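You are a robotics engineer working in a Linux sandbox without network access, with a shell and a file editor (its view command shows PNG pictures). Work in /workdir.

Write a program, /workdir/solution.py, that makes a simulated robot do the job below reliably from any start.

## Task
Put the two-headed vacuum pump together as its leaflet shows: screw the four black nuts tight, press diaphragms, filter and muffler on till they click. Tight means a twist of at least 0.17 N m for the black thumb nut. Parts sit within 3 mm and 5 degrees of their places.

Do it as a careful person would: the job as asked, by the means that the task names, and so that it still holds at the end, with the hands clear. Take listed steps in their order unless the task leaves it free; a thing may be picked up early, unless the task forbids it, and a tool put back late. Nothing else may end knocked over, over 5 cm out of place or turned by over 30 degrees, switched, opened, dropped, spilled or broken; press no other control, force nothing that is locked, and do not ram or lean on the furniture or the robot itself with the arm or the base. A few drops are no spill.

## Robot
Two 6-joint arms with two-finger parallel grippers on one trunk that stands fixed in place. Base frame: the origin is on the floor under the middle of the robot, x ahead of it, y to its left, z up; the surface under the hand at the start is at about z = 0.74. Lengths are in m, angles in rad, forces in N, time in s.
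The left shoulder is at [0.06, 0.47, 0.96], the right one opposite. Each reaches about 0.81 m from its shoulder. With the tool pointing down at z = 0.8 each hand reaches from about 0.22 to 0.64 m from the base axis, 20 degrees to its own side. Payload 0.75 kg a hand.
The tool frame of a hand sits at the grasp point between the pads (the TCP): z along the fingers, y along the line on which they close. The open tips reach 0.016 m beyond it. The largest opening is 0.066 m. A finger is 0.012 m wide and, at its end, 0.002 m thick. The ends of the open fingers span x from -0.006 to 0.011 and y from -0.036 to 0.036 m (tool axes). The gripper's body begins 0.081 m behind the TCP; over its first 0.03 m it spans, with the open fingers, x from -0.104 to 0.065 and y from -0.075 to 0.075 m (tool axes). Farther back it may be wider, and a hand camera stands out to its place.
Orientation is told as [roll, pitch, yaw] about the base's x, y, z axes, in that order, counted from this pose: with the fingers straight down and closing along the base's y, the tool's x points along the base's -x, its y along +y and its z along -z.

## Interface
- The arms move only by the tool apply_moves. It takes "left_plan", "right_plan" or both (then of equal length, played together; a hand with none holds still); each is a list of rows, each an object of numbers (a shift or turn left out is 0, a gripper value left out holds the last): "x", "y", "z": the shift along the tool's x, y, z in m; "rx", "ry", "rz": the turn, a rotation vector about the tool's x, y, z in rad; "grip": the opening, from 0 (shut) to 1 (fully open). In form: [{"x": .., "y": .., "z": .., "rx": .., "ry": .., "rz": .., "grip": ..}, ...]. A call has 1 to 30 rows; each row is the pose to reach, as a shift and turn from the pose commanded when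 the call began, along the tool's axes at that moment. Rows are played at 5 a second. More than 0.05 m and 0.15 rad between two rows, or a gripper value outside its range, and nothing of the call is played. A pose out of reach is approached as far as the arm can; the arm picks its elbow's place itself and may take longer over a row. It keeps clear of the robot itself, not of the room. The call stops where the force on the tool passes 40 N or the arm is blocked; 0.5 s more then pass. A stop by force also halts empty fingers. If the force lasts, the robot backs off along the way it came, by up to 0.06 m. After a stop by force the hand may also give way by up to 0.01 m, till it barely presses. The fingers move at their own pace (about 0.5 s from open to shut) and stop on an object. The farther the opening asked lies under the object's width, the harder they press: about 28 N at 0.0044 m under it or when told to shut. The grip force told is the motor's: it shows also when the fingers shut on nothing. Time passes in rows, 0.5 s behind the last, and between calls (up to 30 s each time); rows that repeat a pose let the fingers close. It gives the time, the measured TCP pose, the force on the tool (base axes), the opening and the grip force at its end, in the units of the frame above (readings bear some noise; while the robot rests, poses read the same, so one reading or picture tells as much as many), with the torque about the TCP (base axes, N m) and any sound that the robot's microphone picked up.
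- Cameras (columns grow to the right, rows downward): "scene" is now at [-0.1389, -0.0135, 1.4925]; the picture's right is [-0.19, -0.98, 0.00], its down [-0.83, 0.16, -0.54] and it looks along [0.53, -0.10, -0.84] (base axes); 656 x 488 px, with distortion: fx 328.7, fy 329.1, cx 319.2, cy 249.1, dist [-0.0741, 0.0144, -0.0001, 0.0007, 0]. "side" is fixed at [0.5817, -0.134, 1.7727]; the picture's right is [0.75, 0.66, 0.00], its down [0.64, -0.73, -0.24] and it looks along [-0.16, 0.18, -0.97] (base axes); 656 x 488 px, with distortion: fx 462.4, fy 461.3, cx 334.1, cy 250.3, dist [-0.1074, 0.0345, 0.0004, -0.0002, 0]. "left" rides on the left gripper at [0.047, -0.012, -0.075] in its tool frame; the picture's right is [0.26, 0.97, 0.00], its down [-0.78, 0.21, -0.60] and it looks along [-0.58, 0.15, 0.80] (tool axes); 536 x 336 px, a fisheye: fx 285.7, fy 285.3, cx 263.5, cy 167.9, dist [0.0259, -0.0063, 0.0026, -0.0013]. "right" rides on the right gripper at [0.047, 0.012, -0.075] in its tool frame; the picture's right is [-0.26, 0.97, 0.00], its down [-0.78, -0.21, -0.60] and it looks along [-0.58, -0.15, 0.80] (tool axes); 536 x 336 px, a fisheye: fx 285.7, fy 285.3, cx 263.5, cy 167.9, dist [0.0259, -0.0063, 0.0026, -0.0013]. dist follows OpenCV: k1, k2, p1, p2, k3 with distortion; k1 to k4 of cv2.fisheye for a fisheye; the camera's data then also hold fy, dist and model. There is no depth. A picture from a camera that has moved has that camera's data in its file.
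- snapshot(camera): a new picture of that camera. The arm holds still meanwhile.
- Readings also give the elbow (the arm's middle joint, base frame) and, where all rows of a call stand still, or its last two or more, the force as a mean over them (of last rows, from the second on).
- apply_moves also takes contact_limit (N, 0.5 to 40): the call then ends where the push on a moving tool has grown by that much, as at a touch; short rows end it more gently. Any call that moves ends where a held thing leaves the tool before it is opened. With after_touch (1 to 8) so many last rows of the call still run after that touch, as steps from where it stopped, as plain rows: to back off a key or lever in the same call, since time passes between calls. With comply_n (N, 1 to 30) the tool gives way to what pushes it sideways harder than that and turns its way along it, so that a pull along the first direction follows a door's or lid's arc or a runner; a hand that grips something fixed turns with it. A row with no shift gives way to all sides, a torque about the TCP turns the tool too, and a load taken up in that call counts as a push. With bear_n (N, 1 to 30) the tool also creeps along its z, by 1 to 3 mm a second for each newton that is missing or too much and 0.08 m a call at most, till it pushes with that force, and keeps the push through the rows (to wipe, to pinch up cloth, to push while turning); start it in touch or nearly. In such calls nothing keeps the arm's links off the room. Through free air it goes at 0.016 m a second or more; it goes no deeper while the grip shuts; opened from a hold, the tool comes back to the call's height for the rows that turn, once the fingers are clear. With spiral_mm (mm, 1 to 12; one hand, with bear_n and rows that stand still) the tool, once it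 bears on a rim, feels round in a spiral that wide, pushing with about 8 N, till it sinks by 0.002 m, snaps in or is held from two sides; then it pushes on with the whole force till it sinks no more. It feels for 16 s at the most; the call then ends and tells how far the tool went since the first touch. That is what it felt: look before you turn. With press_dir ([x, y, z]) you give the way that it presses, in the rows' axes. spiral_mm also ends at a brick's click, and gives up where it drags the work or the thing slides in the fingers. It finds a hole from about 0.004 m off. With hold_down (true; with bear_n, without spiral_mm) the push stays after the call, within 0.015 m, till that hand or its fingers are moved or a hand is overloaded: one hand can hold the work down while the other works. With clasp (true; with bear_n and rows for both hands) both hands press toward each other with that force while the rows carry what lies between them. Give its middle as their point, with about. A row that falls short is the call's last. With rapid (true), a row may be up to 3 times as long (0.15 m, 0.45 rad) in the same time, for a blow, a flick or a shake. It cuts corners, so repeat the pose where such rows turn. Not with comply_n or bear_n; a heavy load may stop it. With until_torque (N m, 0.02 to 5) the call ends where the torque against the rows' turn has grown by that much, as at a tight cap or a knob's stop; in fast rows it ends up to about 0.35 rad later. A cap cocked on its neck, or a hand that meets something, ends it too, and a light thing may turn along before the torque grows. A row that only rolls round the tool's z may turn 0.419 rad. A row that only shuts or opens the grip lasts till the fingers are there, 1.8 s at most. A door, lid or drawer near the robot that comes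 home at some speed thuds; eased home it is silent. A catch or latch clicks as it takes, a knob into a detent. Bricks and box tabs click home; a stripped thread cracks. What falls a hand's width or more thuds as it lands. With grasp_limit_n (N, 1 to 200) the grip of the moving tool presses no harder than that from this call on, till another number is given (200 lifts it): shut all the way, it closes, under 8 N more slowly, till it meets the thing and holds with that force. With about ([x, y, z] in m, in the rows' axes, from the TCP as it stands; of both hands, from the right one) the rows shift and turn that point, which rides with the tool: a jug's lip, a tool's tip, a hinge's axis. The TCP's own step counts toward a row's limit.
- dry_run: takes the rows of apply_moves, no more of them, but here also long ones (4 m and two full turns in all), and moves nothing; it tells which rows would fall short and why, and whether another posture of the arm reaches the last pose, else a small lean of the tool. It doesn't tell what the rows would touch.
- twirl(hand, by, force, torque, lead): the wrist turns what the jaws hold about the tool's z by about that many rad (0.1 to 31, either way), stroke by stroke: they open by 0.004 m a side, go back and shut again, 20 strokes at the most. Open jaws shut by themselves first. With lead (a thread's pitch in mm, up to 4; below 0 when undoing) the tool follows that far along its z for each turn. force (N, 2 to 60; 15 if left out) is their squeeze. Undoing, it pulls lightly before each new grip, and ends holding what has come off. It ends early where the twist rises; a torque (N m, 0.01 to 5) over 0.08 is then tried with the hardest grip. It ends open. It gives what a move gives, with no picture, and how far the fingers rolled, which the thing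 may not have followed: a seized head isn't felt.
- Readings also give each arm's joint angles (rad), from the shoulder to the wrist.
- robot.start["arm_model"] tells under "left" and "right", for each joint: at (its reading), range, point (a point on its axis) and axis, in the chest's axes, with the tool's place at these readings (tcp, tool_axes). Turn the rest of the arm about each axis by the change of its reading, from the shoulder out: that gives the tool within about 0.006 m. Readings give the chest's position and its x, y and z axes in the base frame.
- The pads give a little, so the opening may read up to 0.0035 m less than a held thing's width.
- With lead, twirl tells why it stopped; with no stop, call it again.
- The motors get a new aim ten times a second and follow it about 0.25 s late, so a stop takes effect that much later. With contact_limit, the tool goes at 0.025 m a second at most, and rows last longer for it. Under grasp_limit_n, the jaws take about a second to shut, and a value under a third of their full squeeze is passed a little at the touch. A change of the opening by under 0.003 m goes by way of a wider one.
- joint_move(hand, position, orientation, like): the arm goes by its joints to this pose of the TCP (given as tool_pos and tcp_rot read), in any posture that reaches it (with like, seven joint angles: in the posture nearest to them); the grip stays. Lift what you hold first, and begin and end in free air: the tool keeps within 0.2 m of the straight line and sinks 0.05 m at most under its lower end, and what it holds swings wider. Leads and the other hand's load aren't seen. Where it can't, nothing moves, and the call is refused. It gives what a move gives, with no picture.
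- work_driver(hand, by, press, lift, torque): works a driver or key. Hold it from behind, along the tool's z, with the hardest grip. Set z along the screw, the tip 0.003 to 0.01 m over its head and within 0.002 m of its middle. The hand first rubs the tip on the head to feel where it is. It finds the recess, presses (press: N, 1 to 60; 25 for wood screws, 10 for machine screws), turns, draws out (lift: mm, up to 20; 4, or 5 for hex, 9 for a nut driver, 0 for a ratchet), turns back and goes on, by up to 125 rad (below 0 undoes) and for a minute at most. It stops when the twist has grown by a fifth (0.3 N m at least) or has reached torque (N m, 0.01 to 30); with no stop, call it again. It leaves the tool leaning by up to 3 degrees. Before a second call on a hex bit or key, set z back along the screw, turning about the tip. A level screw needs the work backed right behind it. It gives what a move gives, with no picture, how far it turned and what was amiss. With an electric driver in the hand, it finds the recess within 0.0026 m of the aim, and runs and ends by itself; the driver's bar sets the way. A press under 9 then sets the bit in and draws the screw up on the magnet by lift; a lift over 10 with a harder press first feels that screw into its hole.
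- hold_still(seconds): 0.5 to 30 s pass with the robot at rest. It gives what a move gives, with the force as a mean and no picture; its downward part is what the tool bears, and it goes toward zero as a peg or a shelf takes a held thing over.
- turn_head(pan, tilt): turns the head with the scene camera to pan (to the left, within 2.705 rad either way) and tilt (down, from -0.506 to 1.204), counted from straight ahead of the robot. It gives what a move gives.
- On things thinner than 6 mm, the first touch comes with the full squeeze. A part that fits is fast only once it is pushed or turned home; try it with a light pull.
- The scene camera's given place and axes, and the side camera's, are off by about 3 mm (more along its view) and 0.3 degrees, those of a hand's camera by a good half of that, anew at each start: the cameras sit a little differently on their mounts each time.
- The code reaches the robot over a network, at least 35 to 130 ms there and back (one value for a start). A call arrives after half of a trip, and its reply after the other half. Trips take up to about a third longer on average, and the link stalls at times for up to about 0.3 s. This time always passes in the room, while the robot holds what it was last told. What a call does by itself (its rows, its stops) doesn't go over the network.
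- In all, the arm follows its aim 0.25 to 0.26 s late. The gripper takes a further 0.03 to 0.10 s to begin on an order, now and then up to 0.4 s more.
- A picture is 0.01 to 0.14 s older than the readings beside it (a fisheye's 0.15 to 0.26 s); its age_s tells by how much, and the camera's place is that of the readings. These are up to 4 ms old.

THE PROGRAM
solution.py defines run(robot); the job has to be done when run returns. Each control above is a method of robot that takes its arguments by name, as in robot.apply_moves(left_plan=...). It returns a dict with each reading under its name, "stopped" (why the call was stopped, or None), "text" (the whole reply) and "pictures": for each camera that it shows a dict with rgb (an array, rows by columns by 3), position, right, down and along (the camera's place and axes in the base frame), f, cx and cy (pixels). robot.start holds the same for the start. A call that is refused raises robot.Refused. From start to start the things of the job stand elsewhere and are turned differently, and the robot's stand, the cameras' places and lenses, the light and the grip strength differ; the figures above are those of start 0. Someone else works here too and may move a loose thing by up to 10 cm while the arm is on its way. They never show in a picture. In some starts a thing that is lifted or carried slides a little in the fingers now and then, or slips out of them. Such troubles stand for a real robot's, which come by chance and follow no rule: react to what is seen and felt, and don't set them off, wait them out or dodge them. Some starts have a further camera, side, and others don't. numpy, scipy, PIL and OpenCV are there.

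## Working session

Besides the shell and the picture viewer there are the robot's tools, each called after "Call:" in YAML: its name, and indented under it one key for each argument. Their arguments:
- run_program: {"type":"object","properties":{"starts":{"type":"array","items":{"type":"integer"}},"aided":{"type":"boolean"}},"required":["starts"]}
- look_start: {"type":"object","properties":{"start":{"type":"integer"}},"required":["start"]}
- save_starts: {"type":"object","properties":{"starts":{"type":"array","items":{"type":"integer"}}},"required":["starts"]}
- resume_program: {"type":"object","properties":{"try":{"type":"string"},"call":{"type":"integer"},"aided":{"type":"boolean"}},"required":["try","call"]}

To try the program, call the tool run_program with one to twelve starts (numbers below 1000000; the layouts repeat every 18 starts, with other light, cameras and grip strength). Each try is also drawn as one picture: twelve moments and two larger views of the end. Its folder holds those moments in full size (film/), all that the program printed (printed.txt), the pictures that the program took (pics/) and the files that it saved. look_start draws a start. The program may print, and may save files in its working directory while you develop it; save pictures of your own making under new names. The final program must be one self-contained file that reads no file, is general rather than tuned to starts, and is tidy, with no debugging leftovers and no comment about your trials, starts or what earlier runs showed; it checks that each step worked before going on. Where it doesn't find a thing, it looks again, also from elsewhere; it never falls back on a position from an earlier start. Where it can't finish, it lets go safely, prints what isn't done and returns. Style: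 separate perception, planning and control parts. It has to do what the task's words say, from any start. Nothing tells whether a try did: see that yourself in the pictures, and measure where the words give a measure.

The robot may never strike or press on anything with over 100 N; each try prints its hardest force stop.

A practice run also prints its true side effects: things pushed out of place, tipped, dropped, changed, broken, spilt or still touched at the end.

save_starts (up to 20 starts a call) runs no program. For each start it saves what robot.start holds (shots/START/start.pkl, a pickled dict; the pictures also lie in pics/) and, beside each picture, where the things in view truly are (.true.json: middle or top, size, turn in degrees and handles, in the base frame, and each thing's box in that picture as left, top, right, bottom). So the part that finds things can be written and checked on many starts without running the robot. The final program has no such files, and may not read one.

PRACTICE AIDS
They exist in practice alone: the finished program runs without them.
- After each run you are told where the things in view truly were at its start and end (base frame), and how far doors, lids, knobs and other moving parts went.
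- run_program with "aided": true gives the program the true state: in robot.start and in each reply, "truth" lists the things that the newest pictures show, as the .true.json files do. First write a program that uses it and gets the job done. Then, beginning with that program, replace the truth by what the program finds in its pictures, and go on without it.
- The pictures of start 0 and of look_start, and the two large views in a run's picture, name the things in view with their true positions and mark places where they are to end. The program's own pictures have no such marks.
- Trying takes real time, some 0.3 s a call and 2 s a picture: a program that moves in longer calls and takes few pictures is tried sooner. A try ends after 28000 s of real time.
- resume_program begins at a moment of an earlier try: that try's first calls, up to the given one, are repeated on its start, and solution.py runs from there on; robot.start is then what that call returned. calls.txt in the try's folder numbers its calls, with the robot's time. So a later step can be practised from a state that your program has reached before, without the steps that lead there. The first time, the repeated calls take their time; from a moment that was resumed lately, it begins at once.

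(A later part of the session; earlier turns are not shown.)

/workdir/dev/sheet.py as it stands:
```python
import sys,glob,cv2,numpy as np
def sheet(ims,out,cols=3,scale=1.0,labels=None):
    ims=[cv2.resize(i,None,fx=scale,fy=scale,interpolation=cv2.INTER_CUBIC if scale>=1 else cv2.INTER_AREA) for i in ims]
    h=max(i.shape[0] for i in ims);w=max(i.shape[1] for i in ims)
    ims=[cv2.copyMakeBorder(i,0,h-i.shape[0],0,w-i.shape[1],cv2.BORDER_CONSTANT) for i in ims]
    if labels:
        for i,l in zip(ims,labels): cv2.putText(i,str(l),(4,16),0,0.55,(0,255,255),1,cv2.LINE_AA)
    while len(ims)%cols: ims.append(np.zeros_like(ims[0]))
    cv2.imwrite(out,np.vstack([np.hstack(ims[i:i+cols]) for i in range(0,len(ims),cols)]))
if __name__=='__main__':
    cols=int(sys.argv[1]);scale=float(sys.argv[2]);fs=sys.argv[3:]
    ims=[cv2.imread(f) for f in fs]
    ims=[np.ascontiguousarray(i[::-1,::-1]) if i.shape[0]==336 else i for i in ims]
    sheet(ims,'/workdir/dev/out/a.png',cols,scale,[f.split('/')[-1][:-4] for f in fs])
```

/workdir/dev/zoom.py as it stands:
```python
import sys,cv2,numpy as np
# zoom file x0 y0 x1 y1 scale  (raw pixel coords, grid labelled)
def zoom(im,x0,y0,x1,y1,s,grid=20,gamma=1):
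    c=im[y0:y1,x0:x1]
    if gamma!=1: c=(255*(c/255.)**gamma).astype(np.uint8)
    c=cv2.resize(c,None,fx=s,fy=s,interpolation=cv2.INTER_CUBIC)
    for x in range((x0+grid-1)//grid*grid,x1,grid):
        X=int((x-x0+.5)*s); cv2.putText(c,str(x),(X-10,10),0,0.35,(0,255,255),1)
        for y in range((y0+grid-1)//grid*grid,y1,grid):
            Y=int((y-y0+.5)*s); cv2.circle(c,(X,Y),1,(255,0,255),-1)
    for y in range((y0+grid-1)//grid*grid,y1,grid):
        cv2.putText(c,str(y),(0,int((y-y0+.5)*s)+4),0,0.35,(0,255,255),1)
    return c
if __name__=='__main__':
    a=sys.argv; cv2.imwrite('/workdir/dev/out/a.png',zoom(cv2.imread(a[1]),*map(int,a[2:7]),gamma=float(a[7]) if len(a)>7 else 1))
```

```bash
cd /workdir; cat src/a_geometry.py src/b_shapes.py
```

```text
"""Assembles the two-headed vacuum pump in the order of its leaflet.

The parts are found by fitting their shapes to the pictures. Every fine move is
measured in the hand's own camera, since the arm's readings are too coarse for it.
"""
import cv2
import numpy as np
from scipy.spatial.transform import Rotation

# ======================================================================
# Geometry
# ======================================================================

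MM = 0.001
UP = np.array([0.0, 0.0, 1.0])
TOOL_DOWN = np.diag([-1.0, 1.0, -1.0])


def turn(vector):
    """The rotation matrix of a rotation vector."""
    return cv2.Rodrigues(np.array(vector, float))[0]


def turn_vector(matrix):
    return Rotation.from_matrix(matrix).as_rotvec()


def about_z(angle):
    return turn([0.0, 0.0, angle])


def unit(v):
    v = np.asarray(v, float)
    return v / np.maximum(np.linalg.norm(v, axis=-1, keepdims=True), 1e-12)


def wrap(angle, period=2 * np.pi):
    return (angle + period / 2) % period - period / 2


def shortest_turn(a, b):
    """The least rotation that takes direction a to direction b."""
    axis = np.cross(a, b)
    return turn(unit(axis) * np.arctan2(np.linalg.norm(axis), a @ b))


class Pose:
    """A rigid frame: rotation R and position p."""

    def __init__(self, p=(0, 0, 0), R=None):
        self.p = np.array(p, float)
        self.R = np.eye(3) if R is None else np.array(R, float)

    def __matmul__(self, other):
        return Pose(self.p + self.R @ other.p, self.R @ other.R)

    def __call__(self, points):
        return np.asarray(points, float) @ self.R.T + self.p

    @property
    def inv(self):
        return Pose(-self.R.T @ self.p, self.R.T)

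    @property
    def yaw(self):
        return np.arctan2(self.R[1, 0] - self.R[0, 1], self.R[0, 0] + self.R[1, 1])

    @property
    def lean(self):
        return np.arccos(np.clip(self.R[2, 2], -1, 1))

    def shifted(self, shift):
        return Pose(self.p + shift, self.R)

    def moved(self, step):
        """Shifted by step[:3] and turned about its origin by step[3:], in the parent's axes."""
        return Pose(self.p + step[:3], turn(step[3:]) @ self.R)

    def step_to(self, other):
        return np.r_[other.p - self.p, turn_vector(other.R @ self.R.T)]

    def swung(self, centre, vector):
        R = turn(vector)
        return Pose(centre + R @ (self.p - centre), R @ self.R)


def level(p, yaw=0.0):
    return Pose(p, about_z(yaw))


def orthonormal(matrix):
    u, _, v = np.linalg.svd(matrix)
    return u @ v


class Lens:
    """Maps points in a camera's axes to pixels and back."""

    def __init__(self, picture):
        self.focal = np.array([picture["f"], picture.get("fy", picture["f"])])
        self.centre = np.array([picture["cx"], picture["cy"]])
        self.dist = np.array(picture.get("dist", np.zeros(5)), float)
        self.fisheye = picture.get("model") == "fisheye"
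        self.matrix = np.array([[self.focal[0], 0, self.centre[0]], [0, self.focal[1], self.centre[1]], [0, 0, 1]])

    def project(self, points):
        xy, z, k = points[..., :2], points[..., 2:], self.dist
        if self.fisheye:
            r = np.maximum(np.linalg.norm(xy, axis=-1, keepdims=True), 1e-9)
            a = np.minimum(np.arctan2(r, z), 1.5)
            s = a * a
            flat = xy / r * a * (1 + s * (k[0] + s * (k[1] + s * (k[2] + s * k[3]))))
        else:
            flat = np.clip(xy / np.maximum(z, 1e-6), -2, 2)
            x, y = flat[..., :1], flat[..., 1:]
            s = x * x + y * y
            skew = np.concatenate([2 * k[2] * x * y + k[3] * (s + 2 * x * x),
                                   2 * k[3] * x * y + k[2] * (s + 2 * y * y)], -1)
            flat = flat * (1 + s * (k[0] + s * (k[1] + s * k[4]))) + skew
        return flat * self.focal + self.centre

    def rays(self, pixels):
        pixels = np.asarray(pixels, float)
        undo = cv2.fisheye.undistortPoints if self.fisheye else cv2.undistortPoints
        flat = undo(np.ascontiguousarray(pixels).reshape(-1, 1, 2), self.matrix, self.dist).reshape(pixels.shape)
        return unit(np.concatenate([flat, np.ones_like(flat[..., :1])], -1))


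def camera_pose(picture):
    return Pose(picture["position"], orthonormal(np.column_stack([picture[k] for k in ("right", "down", "along")])))


# ======================================================================
# Shapes: the parts as boxes and cylinders
# ======================================================================

PAINT = {name: np.array(rgb, float) for name, rgb in dict(
    mat=(112, 162, 134), white=(240, 235, 225), red=(195, 55, 50), blue=(62, 98, 195), black=(58, 56, 56),
    metal=(175, 172, 170), brass=(165, 130, 50), sky=(70, 165, 235), orange=(220, 90, 60), hole=(28, 28, 28),
    grey=(100, 100, 102), steel=(150, 148, 146)).items()}
METAL_SIDE = np.array([80.0, 108.0, 98.0])
SIDE_SHADE = 0.6
THIN = 0.2


class Solid:
    """A box, or a cylinder along one axis. Sizes are given in mm. Marks are very thin solids."""

    def __init__(self, low, high, paint, axis=None, edges=True):
        low, high = np.array(low, float) * MM, np.array(high, float) * MM
        self.centre, self.half = (low + high) / 2, (high - low) / 2
        self.paint, self.axis, self.edges = paint, axis, edges
        self.order = [0, 1, 2] if axis is None else [(axis + 1) % 3, (axis + 2) % 3, axis]

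    def at(self, offset):
        low, high = (self.centre - self.half + offset) / MM, (self.centre + self.half + offset) / MM
        return Solid(low, high, self.paint, self.axis, self.edges)

    def outline(self, eye, spacing):
        """Points on the edges that may show from eye, and their tangents."""
        h = self.half[self.order]
        flat = h < THIN * MM

        def along(length):
            n = int(np.clip(length / spacing, 3, 60))
            return (np.arange(n) + 0.5) / n

        points, tangents = [], []
        if self.axis is None:
            for a in np.flatnonzero(~flat):
                b, c = (a + 1) % 3, (a + 2) % 3
                for sb in ((0,) if flat[b] else (-1, 1)):
                    for sc in ((0,) if flat[c] else (-1, 1)):
                        s = along(2 * h[a])
                        line = np.zeros((len(s), 3))
                        line[:, a], line[:, b], line[:, c] = (2 * s - 1) * h[a], sb * h[b], sc * h[c]
                        points.append(line)
                        tangents.append(np.tile(np.eye(3)[a], (len(s), 1)))
        else:
            a = 2 * np.pi * along(max(2 * np.pi * h[0], 10 * spacing))
            for end in ((0,) if flat[2] else (-1, 1)):
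                points.append(np.column_stack([h[0] * np.cos(a), h[0] * np.sin(a), 0 * a + end * h[2]]))
                tangents.append(np.column_stack([-np.sin(a), np.cos(a), 0 * a]))
            e = (eye - self.centre)[self.order]
            if not flat[2] and np.hypot(e[0], e[1]) > h[0] * 1.01:
                s = along(2 * h[2])
                for side in (-1, 1):
                    a = np.arctan2(e[1], e[0]) + side * np.arccos(h[0] / np.hypot(e[0], e[1]))
                    points.append(np.column_stack([0 * s + h[0] * np.cos(a), 0 * s + h[0] * np.sin(a),
                                                   (2 * s - 1) * h[2]]))
                    tangents.append(np.tile(UP, (len(s), 1)))
        back = np.argsort(self.order)
        return np.vstack(points)[:, back] + self.centre, np.vstack(tangents)[:, back]

    def pierce(self, eye, rays):
        """Where the rays enter and leave, and the axis of the face they enter (3 for a curved one)."""
        o, h = (eye - self.centre)[self.order], self.half[self.order]
        d = rays[:, self.order]
        d = np.where(np.abs(d) < 1e-9, 1e-9, d)
        mid, span = -o / d, h / np.abs(d)
        enter, leave = mid - span, mid + span
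        if self.axis is None:
            return enter.max(1), leave.min(1), enter.argmax(1)
        a = d[:, 0] ** 2 + d[:, 1] ** 2
        b = (d[:, 0] * o[0] + d[:, 1] * o[1]) / a
        square = b * b - (o[0] ** 2 + o[1] ** 2 - h[0] ** 2) / a
        root = np.sqrt(np.maximum(square, 0))
        out = np.where(square > 0, np.minimum(root - b, leave[:, 2]), -np.inf)
        return np.maximum(-b - root, enter[:, 2]), out, np.where(enter[:, 2] > -b - root, self.axis, 3)

    def distance(self, points):
        """The signed distance of points from the surface."""
        h = self.half[self.order]
        d = (points - self.centre)[..., self.order]
        if self.axis is None:
            d = np.abs(d) - h
        else:
            d = np.stack([np.hypot(d[..., 0], d[..., 1]) - h[0], np.abs(d[..., 2]) - h[2]], -1)
        return np.linalg.norm(np.maximum(d, 0), axis=-1) + np.minimum(d.max(-1), 0)

    def colours(self):
        """The colour expected on the faces across x, y and z, and on a curved one."""
        top = PAINT[self.paint]
        side = METAL_SIDE if self.paint == "metal" else top * SIDE_SHADE
        return np.array([side, side, top, top * 0.85 if self.axis != 2 or self.paint == "steel" else side])


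def box(x, y, z, paint, edges=True):
    return Solid((x[0], y[0], z[0]), (x[1], y[1], z[1]), paint, None, edges)


def post(x, y, radius, z, paint, edges=True):
    return Solid((x - radius, y - radius, z[0]), (x + radius, y + radius, z[1]), paint, 2, edges)


def disc(x, y, radius, z, paint):
    return post(x, y, radius, (z, z + THIN / 2), paint)


def roller(y, z, radius, paint):
    return Solid((-radius, y[0], z - radius), (radius, y[1], z + radius), paint, 1)


class Shape:
    """A rigid set of solids. Its origin is the middle of its underside."""

    def __init__(self, solids):
        self.solids = list(solids)
        self.low = np.min([s.centre - s.half for s in self.solids], 0)
        self.high = np.max([s.centre + s.half for s in self.solids], 0)
        self.middle = (self.low + self.high) / 2
        self.radius = np.linalg.norm(self.high - self.low) / 2
        self.colours = np.array([s.colours() for s in self.solids])

    def with_part(self, shape, offset):
        return Shape(self.solids + [s.at(offset) for s in shape.solids])

    def outline(self, eye, spacing):
        pieces = [s.outline(eye, spacing) for s in self.solids if s.edges]
        return np.vstack([p for p, _ in pieces]), np.vstack([t for _, t in pieces])

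    def cast(self, eye, rays, chord=0.0):
        """For each unit ray: the distance to the first hit (inf for none), the solid and the face."""
        depth, which, face = np.full(len(rays), np.inf), np.full(len(rays), -1), np.zeros(len(rays), int)
        for i, solid in enumerate(self.solids):
            enter, leave, side = solid.pierce(eye, rays)
            hit = (leave - enter > chord) & (enter > 0) & (enter < depth)
            depth[hit], which[hit], face[hit] = enter[hit], i, side[hit]
        return depth, which, face

    def distance(self, points):
        return np.min([s.distance(points) for s in self.solids if s.half.min() > THIN * MM], 0)
```

```bash
cd /workdir; cat src/d_perception.py; cat dev/base.py dev/models.py; cat dev/P.json
```

```text
# ======================================================================
# Perception
# ======================================================================

FINGER_BLADE = np.array([[6, 1.5, 16], [-6, 1.5, 16], [6, 3, 16], [-6.5, 3, 18], [-18.5, 3, -44.5], [22.5, 2.5, -35],
                         [20.5, 23.5, -43.5], [-20, 22, -45], [-21, 7, -74], [-20, 22, -75]]) * MM
FINGER_KNUCKLE = np.array([[19, 3, -36], [19, 22, -37], [24, 3, -43], [23, 29, -43], [25, 3.5, -65],
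                           [21.5, 22, -71.5], [-20, 5, -74.5], [-20, 22, -75], [0, 3, -35], [0, 22, -35]]) * MM


def finger_mask(lens, mount, opening, size, margin):
    """The pixels of a hand's picture that its fingers cover."""
    mask = np.zeros(size, np.uint8)
    share = np.linspace(0, 1, 5)[:, None, None]
    for corners in (FINGER_BLADE, FINGER_KNUCKLE):
        i, j = np.triu_indices(len(corners), 1)
        points = (corners[i] * share + corners[j] * (1 - share)).reshape(-1, 3) + [0, opening / 2, 0]
        for side in (1, -1):
            pixels = lens.project(mount.inv(points * [1, side, 1]))
            cv2.fillConvexPoly(mask, cv2.convexHull(np.round(pixels).astype(np.int32)), 1)
    return cv2.dilate(mask, cv2.getStructuringElement(cv2.MORPH_ELLIPSE, (2 * margin + 1,) * 2)) > 0


def sample(image, pixels):
    """The image's values at these pixels, interpolated."""
    shape = pixels.shape[:-1]
    flat = pixels.reshape(-1, 2).astype(np.float32)
    count = len(flat)
    flat = np.vstack([flat, np.zeros((-count % 1024, 2), np.float32)]).reshape(-1, 1024, 2)
    values = cv2.remap(image, flat, None, cv2.INTER_LINEAR, borderMode=cv2.BORDER_REPLICATE)
    return values.reshape(-1, *image.shape[2:])[:count].reshape(shape + image.shape[2:])


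class View:
    """A picture, the frame that carries its camera (the tool, for a hand) and the camera's mount on it."""

    def __init__(self, picture, carrier, mount, blind=None):
        self.rgb = picture["rgb"].astype(np.float32)
        self.smooth = cv2.GaussianBlur(self.rgb, (0, 0), 0.6)
        self.lens, self.carrier, self.mount = Lens(picture), carrier, mount
        self.clear = np.zeros(self.rgb.shape[:2], bool)
        self.clear[2:-2, 2:-2] = True
        if blind is not None:
            self.clear &= ~blind

    @property
    def camera(self):
        return self.carrier @ self.mount

    def project(self, points):
        return self.lens.project(self.camera.inv(points))

    def rays(self, pixels):
        return self.lens.rays(pixels) @ self.camera.R.T

    def shows(self, pixels):
        x, y = np.round(pixels[..., 0]).astype(int), np.round(pixels[..., 1]).astype(int)
        rows, columns = self.clear.shape
        return self.clear[np.clip(y, 0, rows - 1), np.clip(x, 0, columns - 1)]

    def on_plane(self, pixels, height):
        rays, eye = self.rays(pixels), self.camera.p
        return eye + rays * ((height - eye[2]) / np.minimum(rays[..., 2], -0.05))[..., None]


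class Item:
    """A shape with its pose, in the base frame or, when carried, in the tool's.

    slack says how far (one sigma) the pose may be off: three shifts and three turns.
    """

    def __init__(self, shape, pose, slack=None, carried=False):
        self.shape, self.pose, self.carried = shape, pose, carried
        self.slack = np.zeros(6) if slack is None else np.array(slack, float)
        self.edges = 0
        self.support = 0.0

    def place(self, view):
        return view.carrier @ self.pose if self.carried else self.pose


def cast_scene(view, items, rays, chord=0.0):
    """For rays from the camera: the depth of the first hit, the item hit, its solid and the colour to expect."""
    eye = view.camera.p
    depth, owner, solid = np.full(len(rays), np.inf), np.full(len(rays), -1), np.full(len(rays), -1)
    colour = np.tile(PAINT["mat"], (len(rays), 1))
    for index, item in enumerate(items):
        pose = item.place(view)
        towards = pose(item.shape.middle) - eye
        near = np.flatnonzero(np.linalg.norm(np.cross(rays, towards), axis=1) < item.shape.radius)
        if len(near):
            d, which, face = item.shape.cast(pose.inv(eye), rays[near] @ pose.R, chord)
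            first = d < depth[near]
            hit = near[first]
            depth[hit], owner[hit], solid[hit] = d[first], index, which[first]
            colour[hit] = item.shape.colours[which[first], face[first]]
    return depth, owner, solid, colour


class Edges:
    """The points on the items' edges that the view should show, and the change of colour across each."""

    def __init__(self, view, items, pitch=4.0):
        eye = view.camera.p
        points, tangents, owner = [np.zeros((0, 3))], [np.zeros((0, 3))], [np.zeros(0, int)]
        for index, item in enumerate(items):
            pose = item.place(view)
            spacing = pitch * np.linalg.norm(pose(item.shape.middle) - eye) / view.lens.focal[0]
            p, t = item.shape.outline(pose.inv(eye), spacing)
            points.append(pose(p))
            tangents.append(t @ pose.R.T)
            owner.append(np.full(len(p), index))
        points, tangents, owner = np.vstack(points), np.vstack(tangents), np.concatenate(owner)
        pixels = view.project(points)
        ahead = unit(points - eye) @ view.camera.R[:, 2] > 0.3
        keep = np.flatnonzero(view.shows(pixels) & ahead)
        reach = np.linalg.norm(points[keep] - eye, axis=1)
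        depth = cast_scene(view, items, unit(points[keep] - eye), 0.05 * MM)[0]
        keep = keep[depth > reach - 0.6 * MM]
        self.points, self.owner, self.pixels = points[keep], owner[keep], pixels[keep]
        self.along = unit(view.project(self.points + tangents[keep] * 1e-4) - self.pixels)
        self.normal = self.along[:, ::-1] * [1, -1]
        self.change = np.zeros((len(keep), 3))
        if len(keep):
            beside = np.vstack([self.pixels + 1.2 * self.normal, self.pixels - 1.2 * self.normal])
            colour = cast_scene(view, items, view.rays(beside))[3]
            self.change = colour[:len(keep)] - colour[len(keep):]

    def strength(self, gradient):
        """How well colour gradients (point, candidate, rgb) across the edges agree with the expected change."""
        size = np.linalg.norm(self.change, axis=1)[:, None]
        signed = np.einsum("nkc,nc->nk", gradient, unit(self.change))
        plain = np.linalg.norm(gradient, axis=-1)
        return np.where(size > 110, np.maximum(signed, 0), np.maximum(signed, 0.7 * plain))

    def match(self, view, span):
        """The offset along each normal to the likeliest edge in the picture, and its weight."""
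        steps = np.arange(-span - 1.0, span + 1.01, 0.5)
        line = self.pixels[:, None] + steps[None, :, None] * self.normal[:, None]
        profile = sum(sample(view.smooth, line + s * self.along[:, None]) for s in (-1.0, 0.0, 1.0)) / 3
        strength = self.strength(profile[:, 2:] - profile[:, :-2])
        left, mid, right, offsets = strength[:, :-2], strength[:, 1:-1], strength[:, 2:], steps[2:-2]
        peak = (mid >= left) & (mid > right) & (mid > 3.0) & view.shows(line[:, 2:-2])
        score = peak * np.sqrt(np.minimum(mid, 60)) * np.exp(-(offsets / span) ** 2)
        rows, best = np.arange(len(score)), score.argmax(1)
        left, mid, right = left[rows, best], mid[rows, best], right[rows, best]
        offset = offsets[best] + 0.25 * (left - right) / np.minimum(left - 2 * mid + right, -1e-6)
        found = score[rows, best] > 0
        return np.where(found, offset, 0.0), found * np.minimum(mid / 20, 1.0)

    def pixel_motion(self, view):
        """How each pixel moves as its point moves: (point, 2, 3)."""
        return np.stack([view.project(self.points + d) - self.pixels for d in np.eye(3) * 1e-5], -1) / 1e-5


def rigid_motion(motion, points, centre, axes=None):
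    """Pixel motion for three shifts and three turns about centre, along the given axes."""
    swing = np.cross((points - centre)[:, None], motion)
    return np.concatenate([motion, swing] if axes is None else [motion @ axes, swing @ axes], -1)


def fit(view, items, slack, spans=(6, 3, 2, 2)):
    """Adjusts the view's carrier and the items, each within its slack, till the edges agree with the picture.

    Returns the carrier's covariance. Each item is told how many edge points it shows, and the share confirmed.
    """
    scale = np.concatenate([slack] + [item.slack for item in items])
    state = np.zeros(len(scale))
    carrier, poses = view.carrier, [item.pose for item in items]
    carried = np.array([item.carried for item in items])
    spread = np.eye(len(scale))
    for span in spans:
        edges = Edges(view, items)
        if len(edges.owner) < 6:
            break
        offset, weight = edges.match(view, span)
        motion = edges.pixel_motion(view)
        slope = np.zeros((len(offset), 2, len(scale)))
        slope[..., :6] = -rigid_motion(motion, edges.points, view.carrier.p) * ~carried[edges.owner, None, None]
        for index, item in enumerate(items):
            own = edges.owner == index
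            slope[own, :, 6 * index + 6:6 * index + 12] = rigid_motion(
                motion[own], edges.points[own], item.place(view).p, view.carrier.R if item.carried else None)
        slope = np.einsum("nu,nuk->nk", edges.normal, slope) * scale
        step = np.zeros(len(scale))
        for width in np.geomspace(span * 0.7, max(0.5, span * 0.2), 5):
            w = weight / (1 + ((offset - slope @ step) / width) ** 2) ** 2
            spread = np.linalg.inv(slope.T @ (slope * w[:, None]) + np.eye(len(scale)))
            step = spread @ (slope.T @ (w * offset) - state)
        state += step
        shift = (state * scale).reshape(-1, 6)
        view.carrier = carrier.moved(shift[0])
        confirmed = (weight > 0.2) & (np.abs(offset - slope @ step) < 1.0)
        for index, item in enumerate(items):
            item.pose = poses[index].moved(shift[index + 1])
            own = edges.owner == index
            item.edges = int(own.sum())
            item.support = confirmed[own].mean() if item.edges else 0.0
    return spread[:6, :6] * np.outer(slack, slack)


def scan(view, items, steps, target=None):
    """Tries these steps on the carrier, or on one item, and keeps the one whose edges agree best."""
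    edges = Edges(view, items, 6.0)
    own = (np.array([not items[i].carried for i in edges.owner], bool) if target is None
           else edges.owner == items.index(target))
    chosen = np.flatnonzero(own)[::max(1, own.sum() // 250)]
    if len(chosen) < 6:
        return
    motion = edges.pixel_motion(view)[chosen]
    for name in ("points", "pixels", "normal", "change"):
        setattr(edges, name, getattr(edges, name)[chosen])
    if target is None:
        slope = -rigid_motion(motion, edges.points, view.carrier.p)
    else:
        slope = rigid_motion(motion, edges.points, target.place(view).p, view.carrier.R if target.carried else None)
    pixels = edges.pixels[:, None] + np.einsum("nuk,sk->nsu", slope, steps)
    soft, across = cv2.GaussianBlur(view.rgb, (0, 0), 1.3), 1.5 * edges.normal[:, None]
    strength = edges.strength(sample(soft, pixels + across) - sample(soft, pixels - across))
    best = steps[np.where(view.shows(pixels), np.sqrt(np.minimum(strength, 70)), 2.0).sum(0).argmax()]
    if target is None:
        view.carrier = view.carrier.moved(best)
    else:
        target.pose = target.pose.moved(best)


def grid(*ranges):
    """All combinations of values; each range is (half its width, its step)."""
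    axes = [np.arange(-round(width / step), round(width / step) + 1) * step for width, step in ranges]
    return np.stack(np.meshgrid(*axes, indexing="ij"), -1).reshape(-1, len(ranges))


def sweep_aim(view, items, angle):
    """Finds the camera's aim when it may be off by this angle."""
    turns = grid((angle, 0.009), (angle, 0.009), (angle * 0.6, 0.035)) @ view.camera.R.T
    scan(view, items, np.hstack([np.cross(view.camera.p - view.carrier.p, turns), turns]))

import glob,pickle,sys,json,time
sys.path.insert(0,'/workdir/dev')
for _f in sorted(glob.glob('/workdir/src/*.py')): exec(compile(open(_f).read(),_f,'exec'))
from sheet import sheet
from zoom import zoom
np.set_printoptions(precision=4,suppress=True,linewidth=170)
def pics(run): return [e for e in pickle.load(open(glob.glob(f'/workdir/runs/{run}*/log.pkl')[0],'rb')) if 'pic' in e]
def overlay(view,items,scale=1):
    im=cv2.resize(view.rgb[:,:,::-1].astype(np.uint8),None,fx=scale,fy=scale,interpolation=cv2.INTER_CUBIC)
    E=Edges(view,items)
    if len(E.owner):
        o,w=E.match(view,2)
        for p,a,b in zip(E.pixels,o,w):
            c=(0,255,255) if b>0.2 and abs(a)<1 else (255,0,255)
            cv2.circle(im,tuple(np.round(((p+.5)*scale-.5)*16).astype(int)),int(8*min(scale,2)),c,-1,cv2.LINE_AA,4)
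    return np.ascontiguousarray(im[::-1,::-1]) if view.lens.fisheye else im
NAMES={'valve plate':'plate','blue pump head':'blue','red pump head':'red','link pipe':'pipe','pump diaphragm':'diaphragm','black thumb nut':'nut','inlet filter':'filter','exhaust muffler':'muffler','pump drive':'drive'}
def true_pose(t): return level([t['centre'][0],t['centre'][1],t['foot_top_z'][0]],np.radians(t['yaw']+90))
P=dict(by=73.,bh=66.,bw=28.,bl=50.,base=4.,basex=54.,basey=105.,sx=39.,sr=3.,sh=100.,rr=23.,mr=27.,mz=36.,lw=22.,l0=14.,l1=54.,pinr=4.,pinh=68.,
 pw=28.,pl=50.,ph=10.,hx=39.,hr=3.8,cr=9.,oy0=14.,oy1=22.,ox=13.,
 hw=28.,hl=50.,hh=12.,hhx=39.,hhr=3.8,ny=14.,nr=4.5,nh=25.,hexr=8.,hexh=16.,ty=-19.,tr=3.5,th=20.,
 nutr=12.,nuth=15.,nuthole=3.2,
 dr=22.,dh=4.,kr=7.,kh=14.,d2r=11.,d2h=7.,
 py=54.,pr=8.3,pH=26.,tubr=5.5,tubz=18.,
 fr=12.,fh=40.,fb=10.,fbr=10.5,ft=36.,fmr=11.,
 mufr=10.5,mufh=31.)
def make(P):
    globals().update(P)
    S={}
    s=[box((-basex,basex),(-basey,basey),(0,base),'black'),roller((-by+bw,by-bw),mz,mr,'black')]
    for sg,c in((1,'blue'),(-1,'red')):
        y=sg*by
        s+=[box((-bl,bl),(y-bw,y+bw),(base,bh),'metal'),disc(0,y,rr,bh,'steel'),box((-bl-.1,-bl),(y-lw,y+lw),(l0,l1),c),disc(0,y,pinr,pinh,'steel')]
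        s+=[post(x,y,sr,(bh,sh),'steel') for x in(-sx,sx)]
    S['drive']=Shape(s)
    S['plate']=Shape([box((-pl,pl),(-pw,pw),(0,ph),'white'),disc(0,0,cr,ph,'hole')]+[disc(x,0,hr,ph,'hole') for x in(-hx,hx)]+[box((-ox,ox),y,(ph,ph+.1),'orange') for y in((oy0,oy1),(-oy1,-oy0))])
    for c,sg in(('blue',1),('red',-1)):
        S[c]=Shape([box((-hl,hl),(-hw,hw),(0,hh),c)]+[disc(x,0,hhr,hh,'hole') for x in(-hhx,hhx)]+[post(0,sg*ny,hexr,(hh,hexh),'brass'),post(0,sg*ny,nr,(hexh,nh),'brass'),post(0,sg*ty,tr,(hh,th),'steel',False),disc(0,sg*ny,nhole,nh2,'hole'),disc(0,sg*ty,thole,th2,'hole')])
    S['nut']=Shape([post(0,0,8,(0,nut0),'black',False),post(0,0,nutr,(nut0,nuth),'black'),disc(0,0,nuthole,nuth,'hole')])
    S['diaphragm']=Shape([post(0,0,dr,(0,dh),'black'),post(0,0,kr,(dh,kh),'black',False),disc(0,0,kr,kh,'metal')])
    S['pipe']=Shape([post(0,y,pr,(0,pH),'grey') for y in(-py,py)]+[disc(0,y,ptr,ptz,'grey') for y in(-py,py)]+[roller((-py,py),tubz,tubr,'sky')])
    S['filter']=Shape([post(0,0,fbr,(0,fb),'blue'),post(0,0,fmr,(fb,ft),'brass'),post(0,0,fr,(ft,fh),'blue')])
    S['muffler']=Shape([post(0,0,mufr,(0,mufh),'red')])
    return S
{"by": 70.2517080641957, "bh": 64.87827009930864, "bw": 27.982842416183534, "bl": 49.85647476492684, "base": 5.8862408433964095, "basex": 53.90835697080268, "basey": 105.18892919004041, "sx": 40.089784943168645, "sr": 2.9184464139074024, "sh": 98.43384970508741, "rr": 22.881931924505572, "mr": 27.7855810225404, "mz": 36.32910927679436, "lw": 23.165792412413175, "l0": 14.409294013417036, "l1": 50.897955209937024, "pinr": 3.859777932298948, "pinh": 67.67806579244126, "pw": 28.075831730209455, "pl": 50.14317594858932, "ph": 9.541280119845048, "hx": 39.97663669537701, "hr": 3.440735452426514, "cr": 9.476358681177325, "oy0": 14.161899850937175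, "oy1": 21.83194598190488, "ox": 11.842037791335017, "hw": 28.01529120148864, "hl": 49.98870845315606, "hh": 11.192897677835523, "hhx": 40.04244062074279, "hhr": 3.6921587832149134, "ny": 16.06291894945233, "nr": 4.81197345374057, "nh": 23.43734237805394, "hexr": 7.717066953542431, "hexh": 14.235345415027364, "ty": -16.186363650373863, "tr": 3.0089347279586254, "th": 19.0, "nutr": 11.716827807638134, "nuth": 14.35896650359294, "nuthole": 3.146830062105022, "dr": 21.87639746801227, "dh": 3.5328165173018036, "kr": 7.854480726304267, "kh": 13.198952851562993, "d2r": 11.0, "d2h": 7.0, "py": 54.06467338588545, "pr": 8.435309935569068, "pH": 22.413457051842865, "tubr": 5.732273309669143, "tubz": 17.076307630253186, "fr": 11.862606708126533, "fh": 38.48118270148458, "fb": 11.448485440601537, "fbr": 11.760892630007232, "ft": 35.79221051068308, "fmr": 11.394684650635838, "mufr": 10.124961679972117, "mufh": 29.717656445184836, "nhole": 2.789461539399964, "nh2": 25.060758306932055, "thole": 1.7479451971843036, "th2": 19.86277710115376, "nut0": 5.332055830038384, "ptr": 5.997495122508217, "ptz": 25.6061252831963}
```

```bash
cd /workdir; cat dev/lib.py; cat solution.py; cat dev/errm.py; cat dev/sheet.py
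```

```text
import numpy as np, pickle, cv2
from scipy.spatial.transform import Rotation as Ro
np.set_printoptions(precision=4,suppress=True,linewidth=170)
R0=np.diag([-1.,1,-1])
def rot(rpy): return Ro.from_euler('xyz',rpy).as_matrix()@R0
def rv(w): return Ro.from_rotvec(w).as_matrix()
def lg(R): return Ro.from_matrix(R).as_rotvec()
def Rz(a): return rv([0,0,a])
IDX=[0,1,3,4,5,6]
class Kin:
    def __init__(s,start,h):
        m=start['arm_model'][h]
        s.at=np.array(m['at'])[IDX]; s.rng=np.array(m['range'])[IDX]
        s.pt=np.array(m['point'])[IDX]+start['chest position']; s.ax=np.array(m['axis'])[IDX]
        s.ax/=np.linalg.norm(s.ax,axis=1)[:,None]
        s.tcp=np.array(m['tcp'])+start['chest position']; U,_,V=np.linalg.svd(np.array(m['tool_axes']).T); s.R=U@V
        s.sh=s.pt[1]
    def fk(s,q,jac=False):
        R=np.eye(3);t=np.zeros(3);A=[];P=[]
        for i in range(6):
            A.append(R@s.ax[i]);P.append(R@s.pt[i]+t)
            Ri=rv(s.ax[i]*(q[i]-s.at[i])); t=t+R@(s.pt[i]-Ri@s.pt[i]); R=R@Ri
        p=R@s.tcp+t; R=R@s.R
        if not jac: return p,R
        A=np.array(A);P=np.array(P)
        return p,R,np.vstack([np.cross(A,p-P).T,A.T])
    def ik(s,p,R,q):
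        q=np.array(q,float)
        for _ in range(60):
            p1,R1,J=s.fk(q,True); e=np.r_[p-p1,lg(R@R1.T)]
            if np.abs(e).max()<1e-6: break
            dq=np.linalg.solve(J.T@J+1e-6*np.eye(6),J.T@e); q+=dq*min(1,0.3/np.abs(dq).max())
            q[2]=max(q[2],0.21)
        return q
    def reach(s,p,R): return np.linalg.norm(np.array(p)-0.2*R[:,2]-s.sh)
def pose(h,p,tilt=0.,roll=0.,az=None):
    """tool leaning away from own shoulder by tilt; roll about tool z; roll 0 = camera on the shoulder side"""
    sh=np.array([0.06,0.47 if h=='left' else -0.47])
    if az is None: az=np.arctan2(p[1]-sh[1],p[0]-sh[0])
    return Rz(az)@rot([0,-tilt,0])@Rz(roll)
class Arm:
    def __init__(s,robot,h,log=None):
        s.r=robot;s.h=h;s.log=log if log is not None else []
        try: s.k=Kin(robot.start,h)
        except KeyError: s.k=Kin(pickle.load(open('/workdir/shots/0/start.pkl','rb')),h)
        s.upd(robot.start if h+'_tool_pos' in robot.start else robot.hold_still(seconds=0.5)); s.p=s.mp.copy(); s.R=s.mR.copy(); s.verbose=True
    def upd(s,rd):
        s.rd=rd; s.mp=np.array(rd[s.h+'_tool_pos']); s.mR=rot(rd[s.h+'_tcp_rot']); s.q=np.array(rd[s.h+'_joint angles'])[IDX]
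        s.f=np.array(rd[s.h+'_force']); s.w=rd[s.h+'_grip_width']
    def go(s,p,R=None,grip=None,step=0.03,hold=0,**kw):
        p=np.array(p,float); R=s.R if R is None else R
        assert s.k.reach(p,R)<0.602,('reach',p,s.k.reach(p,R))
        d=s.R.T@(p-s.p); w=lg(s.R.T@R)
        n=int(max(1,np.ceil(np.linalg.norm(d)/step),np.ceil(np.linalg.norm(w)/0.12)))
        rows=[]
        for i in list(range(1,n+1))+[n]*hold:
            a=i/n; r=dict(zip(['x','y','z','rx','ry','rz'],map(float,np.r_[d*a,w*a])))
            if grip is not None: r['grip']=grip
            rows.append(r)
        rd=s.r.apply_moves(**{s.h+'_plan':rows},**kw); s.upd(rd)
        s.p=p;s.R=R
        s.log.append(dict(h=s.h,p=p,R=R,rd={k:v for k,v in rd.items() if k not in('pictures',)}))
        if s.verbose: print(s.h,'cmd',p,'err mm',((s.mp-p)*1e3).round(1),'deg',np.degrees(lg(s.mR@R.T)).round(1),'F',s.f,'w',s.w,rd['stopped'],rd['time_s'],extra(rd))
        return rd
    def snap(s,cam=None):
        r=s.r.snapshot(camera=cam or s.h); pic=r['pictures'][cam or s.h]
        s.log.append(dict(h=s.h,pic=pic,mp=s.mp,mR=s.mR,q=s.q,w=s.w,truth=r.get('truth')))
        return pic
def extra(rd):
    skip=('time_s','left_','right_','chest','head','left joints','right joints')
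    return [l for l in rd['text'].split('\n') if not l.startswith(skip)]
import sys,time; sys.path.insert(0,'/workdir/dev')
from lib import *
def run(robot):
    t0=time.time()
    log=[];rng=np.random.default_rng(0)
    L=Arm(robot,'left',log);Rr=Arm(robot,'right',log)
    for A in (L,Rr):
        sg=1 if A.h=='left' else -1
        A.verbose=False
        A.go([0.3,sg*0.33,1.0],rot([0,0,0]))
    for A in (L,Rr):
        sg=1 if A.h=='left' else -1
        for p,t in(([0.53,sg*0.09,0.91],0.45),([0.40,sg*0.15,0.86],0.1)):
            R=pose(A.h,p,t); A.go(np.array(p)+[0,0,0.02],R)
            e=Ro.from_matrix(R@R0).as_euler('xyz')
            r=robot.joint_move(hand=A.h,position=p,orientation=list(map(float,e))); A.upd(r); A.p=np.array(p);A.R=R
            print(A.h,'jm',A.mp-A.p,lg(A.mR@R.T),extra(r),r['time_s'])
            q0=A.k.ik(A.p,A.R,A.q)
            log.append(dict(h=A.h,qc=q0,rd={k:v for k,v in r.items() if k!='pictures'}))
            for i in range(16):
                qc=q0+rng.uniform(-1,1,6)*[0.02,0.06,0.05,0.04,0.04,0.04]-[0,0.03,0,0,0,0]
                A.go(*A.k.fk(qc),hold=2); log[-1]['qc']=qc
        A.go([0.3,sg*0.33,1.0],rot([0,0,0]))
    pickle.dump((robot.start['arm_model'],robot.start['chest position'],log),open('log.pkl','wb'))
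    print('real',time.time()-t0)
from base import *
import lib
st=pickle.load(open('/workdir/shots/0/start.pkl','rb'))
E=pics('003')+pics('005')[5:]
E=[e for e in E if e['pic']['model']=='fisheye']
F=pickle.load(open('fits.pkl','rb'))
for h in('left','right'):
    K=lib.Kin(st,h);rows=[]
    for e,f in zip(E,F):
        if e['h']!=h: continue
        tool=Pose(e['mp'],e['mR']); d=tool.step_to(Pose(f[0],f[1])); p,R,J=K.fk(e['q'],True)
        rows.append((d,J,R,e['q']))
    W=np.r_[[1e3]*3,[200]*3]
    def reg(name,fun):
        A=np.vstack([fun(J,R,q)*W[:,None] for d,J,R,q in rows]);b=np.concatenate([d*W for d,J,R,q in rows])
        x=np.linalg.solve(A.T@A+1e2*np.eye(A.shape[1]),A.T@b);r=(A@x-b).reshape(-1,6)
        print(h,name,'rms mm',r[:,:3].std(0).round(2),'deg',np.degrees(r[:,3:].std(0)/200).round(2),'x',(x*1e3).round(1))
    Z=np.zeros((3,3))
    tf=lambda R:np.block([[R,Z],[Z,R]])
    grav=lambda J,R:np.hstack([J[:,1:3]*J[2,1:3],J[:,3:5]*J[2,3:5]*5])
    reg('const',lambda J,R,q:np.eye(6))
    reg('tool',lambda J,R,q:tf(R))
    reg('joint',lambda J,R,q:J)
    reg('joint+mount',lambda J,R,q:np.hstack([J,tf(R)[:,:3]]))
    reg('joint+mount+grav',lambda J,R,q:np.hstack([J,tf(R)[:,:3],grav(J,R)]))
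    reg('joint+tool+grav+const',lambda J,R,q:np.hstack([J,tf(R),grav(J,R),np.eye(6)]))
    reg('joint+tool+grav+const+gain',lambda J,R,q:np.hstack([J,tf(R),grav(J,R),np.eye(6),J*(q-[.6,.8,1,0,1.1,0])]))
import sys,glob,cv2,numpy as np
def sheet(ims,out,cols=3,scale=1.0,labels=None):
    ims=[cv2.resize(i,None,fx=scale,fy=scale,interpolation=cv2.INTER_CUBIC if scale>=1 else cv2.INTER_AREA) for i in ims]
    h=max(i.shape[0] for i in ims);w=max(i.shape[1] for i in ims)
    ims=[cv2.copyMakeBorder(i,0,h-i.shape[0],0,w-i.shape[1],cv2.BORDER_CONSTANT) for i in ims]
    if labels:
        for i,l in zip(ims,labels): cv2.putText(i,str(l),(4,16),0,0.55,(0,255,255),1,cv2.LINE_AA)
    while len(ims)%cols: ims.append(np.zeros_like(ims[0]))
    cv2.imwrite(out,np.vstack([np.hstack(ims[i:i+cols]) for i in range(0,len(ims),cols)]))
if __name__=='__main__':
    cols=int(sys.argv[1]);scale=float(sys.argv[2]);fs=sys.argv[3:]
    ims=[cv2.imread(f) for f in fs]
    ims=[np.ascontiguousarray(i[::-1,::-1]) if i.shape[0]==336 else i for i in ims]
    sheet(ims,'/workdir/dev/out/a.png',cols,scale,[f.split('/')[-1][:-4] for f in fs])
```

View /workdir/start0/pics/000_side.png

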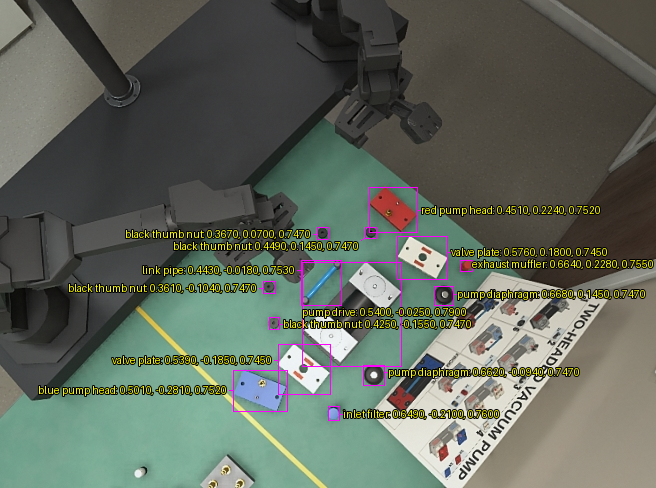

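View /workdir/start0/pics/000_scene.png

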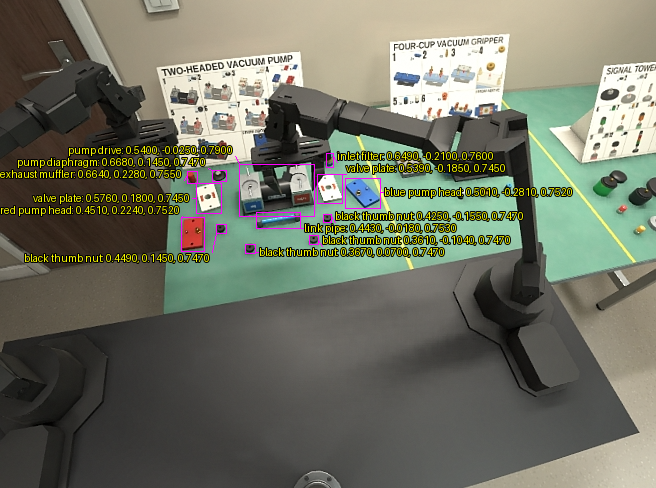

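```bash
cd /workdir; cat dev/calib.py dev/fing.py dev/zoom.py; ls runs/003_start0/pics runs/004_start0/pics runs/005_start0/pics; python3 -c "
import pickle
s=pickle.load(open('shots/0/start.pkl','rb'))
print(s.keys()); print(s['arm_model']); print(s['text'])"
```

```text
from base import *
import models; models.__dict__.update(globals())
P=models.P; P.update(by=71,bh=65,sx=40,hx=40,hhx=40)
import os
if os.path.exists('P.json'): P.update(json.load(open('P.json')))
S=models.make(P)
T=json.load(open('/workdir/shots/0/pics/000_side.true.json'))['things']
E=pics('003')+pics('005')[5:]
E=[e for e in E if e['pic']['model']=='fisheye']
out=[];ims=[]
for n,e in enumerate(E):
    tool=Pose(e['mp'],e['mR']); mt=tool.inv@camera_pose(e['pic'])
    v=View(e['pic'],tool,mt,finger_mask(Lens(e['pic']),mt,e['w'],(336,536),9))
    items=[]
    for t in T:
        k=NAMES[t['name']]; ps=true_pose(t)
        if k=='red' and n>=21: ps.p[:2]=[0.357,0.211]
        it=Item(S[k],ps,[.4*MM,.4*MM,0,0,0,0.005 if k in('plate','red','blue','pipe') else 0]); it.k=k; items.append(it)
    t0=time.time(); sweep_aim(v,items,0.11); t1=time.time()
    fit(v,items,np.r_[[6*MM]*3,[.05]*3],(10,6,4,3,2,2)); t2=time.time()
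    d=tool.step_to(v.carrier)
    print(n,e['h'][0],e['q'].round(2),'dp',(d[:3]*1e3).round(1),'dr',np.degrees(d[3:]).round(1),' '.join(f'{i.k[:3]}{i.edges}:{i.support:.2f}' for i in items if i.edges>25),f'{t1-t0:.2f} {t2-t1:.2f}')
    out.append((v,items,e,tool)); ims.append(overlay(v,items,1.2))
pickle.dump([(v.carrier.p,v.carrier.R,[(i.k,i.pose.p,i.pose.R) for i in it]) for v,it,e,t in out],open('fits.pkl','wb'))
sheet([ims[i] for i in map(int,sys.argv[1:])],'out/a.png',3)
from base import *
from scipy.optimize import minimize
E=pics('004')
M={}
for e in E:
    m=Pose(e['mp'],e['mR']).inv@camera_pose(e['pic']); M[e['h']]=m
for h in M: print(h,M[h].p,M[h].R.T)
# blade vertices (x,y,z mm) ; y outward from pad face
V=np.array([[6,0,16],[-6,0,16],[6,2,16],[-6,2,16],[-20,0,-50],[25,0,-35],[25,22,-35],[-20,22,-45],[-20,0,-75],[-20,22,-75]],float)
W=np.array([[25,0,-33],[25,22,-33],[31,0,-42],[31,22,-42],[25,0,-65],[25,22,-65],[-20,0,-75],[-20,22,-75],[0,0,-35],[0,22,-35]],float)
from scipy.spatial import ConvexHull
def mask(L,mt,w,V,W):
    im=np.zeros((336,536),np.uint8)
    for sg in(1,-1):
        for X in (V,W):
            i,j=np.triu_indices(len(X),1); t=np.linspace(0,1,5)[:,None,None]
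            P=(X[i]*t+X[j]*(1-t)).reshape(-1,3)*MM; P[:,1]=sg*(P[:,1]+w/2)
            U=L.project(mt.inv(P)); cv2.fillConvexPoly(im,cv2.convexHull(np.round(U*8).astype(np.int32)),255,cv2.LINE_AA,3)
    return im
D=[]
for e in E[:5]+E[5:]:
    g=e['pic']['rgb'].astype(float); d=(g.max(2)<(75 if e['h']=='left' else 62))
    d=cv2.morphologyEx(d.astype(np.uint8),cv2.MORPH_OPEN,np.ones((3,3)))
    n,l,st,_=cv2.connectedComponentsWithStats(d); d=np.isin(l,[i for i in range(1,n) if st[i,4]>5000])
    D.append(d)
def cost(x):
    V=x[:30].reshape(-1,3);W=x[30:60].reshape(-1,3);c=0
    for e,d in zip(E[:5],D):
        mt=M[e['h']].moved(np.r_[x[60:63]*MM,0,0,0])
        m=mask(Lens(e['pic']),mt,e['w'],V,W)/255.
        c+=(d*(1-m)).sum()*2+((~d)*m).sum()*0.5
    return c+3*((x-x0)**2).sum()+20*(x[60:]**2).sum()
x0=np.r_[V.ravel(),W.ravel(),0,0,0];x=x0.copy();c=cost(x);print(c)
for st in(4,4,2,2,2,1,1,1,.5,.5):
    for i in range(len(x)):
        for s in(st,-st):
            y=x.copy();y[i]+=s;k=cost(y)
            if k<c: x,c=y,k;break
    print(c,end=' ')
V=x[:30].reshape(-1,3);W=x[30:60].reshape(-1,3);print(V.tolist(),W.tolist(),x[60:])
ims=[]
for e,d in zip(E,D):
    m=mask(Lens(e['pic']),M[e['h']].moved(np.r_[x[60:63]*MM*(e['h']=='left'),0,0,0]),e['w'],V,W); im=e['pic']['rgb'][:,:,::-1].copy()
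    cv2.drawContours(im,cv2.findContours((m>128).astype(np.uint8),cv2.RETR_LIST,cv2.CHAIN_APPROX_NONE)[0],-1,(0,255,0),1); ims.append(im)
sheet([ims[i] for i in(0,2,4,5,7,9)],'out/a.png',3)
import sys,cv2,numpy as np
# zoom file x0 y0 x1 y1 scale  (raw pixel coords, grid labelled)
def zoom(im,x0,y0,x1,y1,s,grid=20,gamma=1):
    c=im[y0:y1,x0:x1]
    if gamma!=1: c=(255*(c/255.)**gamma).astype(np.uint8)
    c=cv2.resize(c,None,fx=s,fy=s,interpolation=cv2.INTER_CUBIC)
    for x in range((x0+grid-1)//grid*grid,x1,grid):
        X=int((x-x0+.5)*s); cv2.putText(c,str(x),(X-10,10),0,0.35,(0,255,255),1)
        for y in range((y0+grid-1)//grid*grid,y1,grid):
            Y=int((y-y0+.5)*s); cv2.circle(c,(X,Y),1,(255,0,255),-1)
    for y in range((y0+grid-1)//grid*grid,y1,grid):
        cv2.putText(c,str(y),(0,int((y-y0+.5)*s)+4),0,0.35,(0,255,255),1)
    return c
if __name__=='__main__':
    a=sys.argv; cv2.imwrite('/workdir/dev/out/a.png',zoom(cv2.imread(a[1]),*map(int,a[2:7]),gamma=float(a[7]) if len(a)>7 else 1))
runs/003_start0/pics:
000_left.json
000_left.png
000_right.json
000_right.png
000_scene.json
000_scene.png
000_side.json
000_side.png
003_scene.json
003_scene.png
004_side.json
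004_side.png
008_left.json
008_left.png
011_left.json
011_left.png
015_left.json
015_left.png
020_left.json
020_left.png
022_left.json
022_left.png
027_left.json
027_left.png
030_left.json
030_left.png
033_left.json
033_left.png
038_left.json
038_left.png
043_left.json
043_left.png
048_left.json
048_left.png
051_right.json
051_right.png
054_right.json
054_right.png
058_right.json
058_right.png
063_right.json
063_right.png
068_right.json
068_right.png
070_right.json
070_right.png
072_right.json
072_right.png
076_right.json
076_right.png
081_right.json
081_right.png

runs/004_start0/pics:
000_left.json
000_left.png
000_right.json
000_right.png
000_scene.json
000_scene.png
000_side.json
000_side.png
005_left.json
005_left.png
007_left.json
007_left.png
010_left.json
010_left.png
012_left.json
012_left.png
014_left.json
014_left.png
020_right.json
020_right.png
022_right.json
022_right.png
024_right.json
024_right.png
027_right.json
027_right.png
029_right.json
029_right.png

runs/005_start0/pics:
000_left.json
000_left.png
000_right.json
000_right.png
000_scene.json
000_scene.png
000_side.json
000_side.png
004_left.json
004_left.png
006_left.json
006_left.png
009_left.json
009_left.png
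011_left.json
011_left.png
014_left.json
014_left.png
020_left.json
020_left.png
025_left.json
025_left.png
030_left.json
030_left.png
035_left.json
035_left.png
040_left.json
040_left.png
044_left.json
044_left.png
048_left.json
048_left.png
050_left.json
050_left.png
054_left.json
054_left.png
057_left.json
057_left.png
061_left.json
061_left.png
064_left.json
064_left.png
068_right.json
068_right.png
073_right.json
073_right.png
078_right.json
078_right.png
081_right.json
081_right.png
084_right.json
084_right.png
086_right.json
086_right.png
089_right.json
089_right.png
093_right.json
093_right.png
097_right.json
097_right.png
dict_keys(['stopped', 'text', 'time_s', 'left_tool_pos', 'left_tcp_rot', 'left_force', 'left_wrist_torque', 'left_grip_width', 'left_grip_force', 'left_joint angles', 'left_elbow', 'right_tool_pos', 'right_tcp_rot', 'right_force', 'right_wrist_torque', 'right_grip_width', 'right_grip_force', 'right_joint angles', 'right_elbow', 'chest position', 'chest axes', 'head pan, tilt', 'pictures', 'arm_model'])
{'left': {'at': [0.71367, 0.1494, 0.0, 1.4214, -0.00157, 1.58232, 0.71244], 'range': [[-3.05433, 3.05433], [-1.81514, 1.22173], [0.0, 0.0], [0.03491, 3.10669], [-3.05433, 3.05433], [-1.8326, 2.19911], [-3.05433, 3.05433]], 'point': [[0.06, 0.47, -0.0481], [0.06, 0.47, 0.0], [0.06, 0.47, 0.0], [0.1383, 0.4022, 0.2878], [0.2895, 0.2713, 0.2878], [0.365, 0.2058, 0.2878], [0.3642, 0.2068, 0.1831]], 'axis': [[0.0, 0.0, -1.0], [0.6546, 0.7559, 0.0], [0.0, 0.0, 0.0], [0.6546, 0.7559, 0.0], [-0.7559, 0.6546, 0.0], [0.6546, 0.7559, 0.0015], [0.0078, -0.0088, 0.9999]], 'slides': [False, False, False, False, False, False, False], 'tcp': [0.3636, 0.2076, 0.0881], 'tool_axes': [[-1.0, 0.0004, 0.007], [0.0005, 1.0, 0.0088], [-0.007, 0.0088, -0.9999]]}, 'right':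 {'at': [0.95487, 0.52342, 0.0, 1.0924, 0.0, 1.53973, 0.95243], 'range': [[-3.05433, 3.05433], [-1.81514, 1.22173], [0.0, 0.0], [0.03491, 3.10669], [-3.05433, 3.05433], [-1.8326, 2.19911], [-3.05433, 3.05433]], 'point': [[0.06, -0.47, -0.048], [0.06, -0.47, 0.0], [0.06, -0.47, 0.0], [0.1764, -0.3055, 0.2301], [0.2919, -0.1424, 0.2211], [0.3496, -0.0609, 0.2166], [0.3487, -0.0621, 0.1119]], 'axis': [[0.0, 0.0, 1.0], [-0.8162, 0.5778, 0.0], [0.0, 0.0, 0.0], [-0.8162, 0.5778, 0.0], [0.5772, 0.8154, -0.0449], [-0.8162, 0.5778, -0.0001], [-0.008, -0.0114, -0.9999]], 'slides': [False, False, False, False, False, False, False], 'tcp': [0.3481, -0.0632, 0.0169], 'tool_axes': [[-1.0, -0.0016, 0.0072], [-0.0016, 0.9999, -0.0114], [-0.0072, -0.0114, -0.9999]]}}
time_s: 0.0
left_tool_pos: [0.3635, 0.2075, 1.0482]
left_tcp_rot: [0.009, 0.007, 0.0]
left_force: [0.8, -0.1, -0.5]
left_wrist_torque: [-0.02, 0.0, 0.0]
left_grip_width: 0.0661
left_grip_force: 0.0
left_joint angles: [0.714, 0.15, 0.0, 1.421, -0.002, 1.583, 0.712]
left_elbow: [0.1359, 0.4009, 1.2472]
right_tool_pos: [0.3481, -0.0631, 0.9768]
right_tcp_rot: [-0.012, 0.007, 0.002]
right_force: [0.1, 0.0, -0.3]
right_wrist_torque: [0.04, -0.01, -0.01]
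right_grip_width: 0.066
right_grip_force: 0.0
right_joint angles: [0.955, 0.524, 0.0, 1.093, 0.0, 1.539, 0.953]
right_elbow: [0.1742, -0.3056, 1.1897]
chest position: [0.0001, -0.0001, 0.96]
chest axes: [[1.0, 0.0, 0.0], [0.0, 1.0, 0.0], [0.0, 0.0, 1.0]]
head pan, tilt: [-0.195, 1.004]
```

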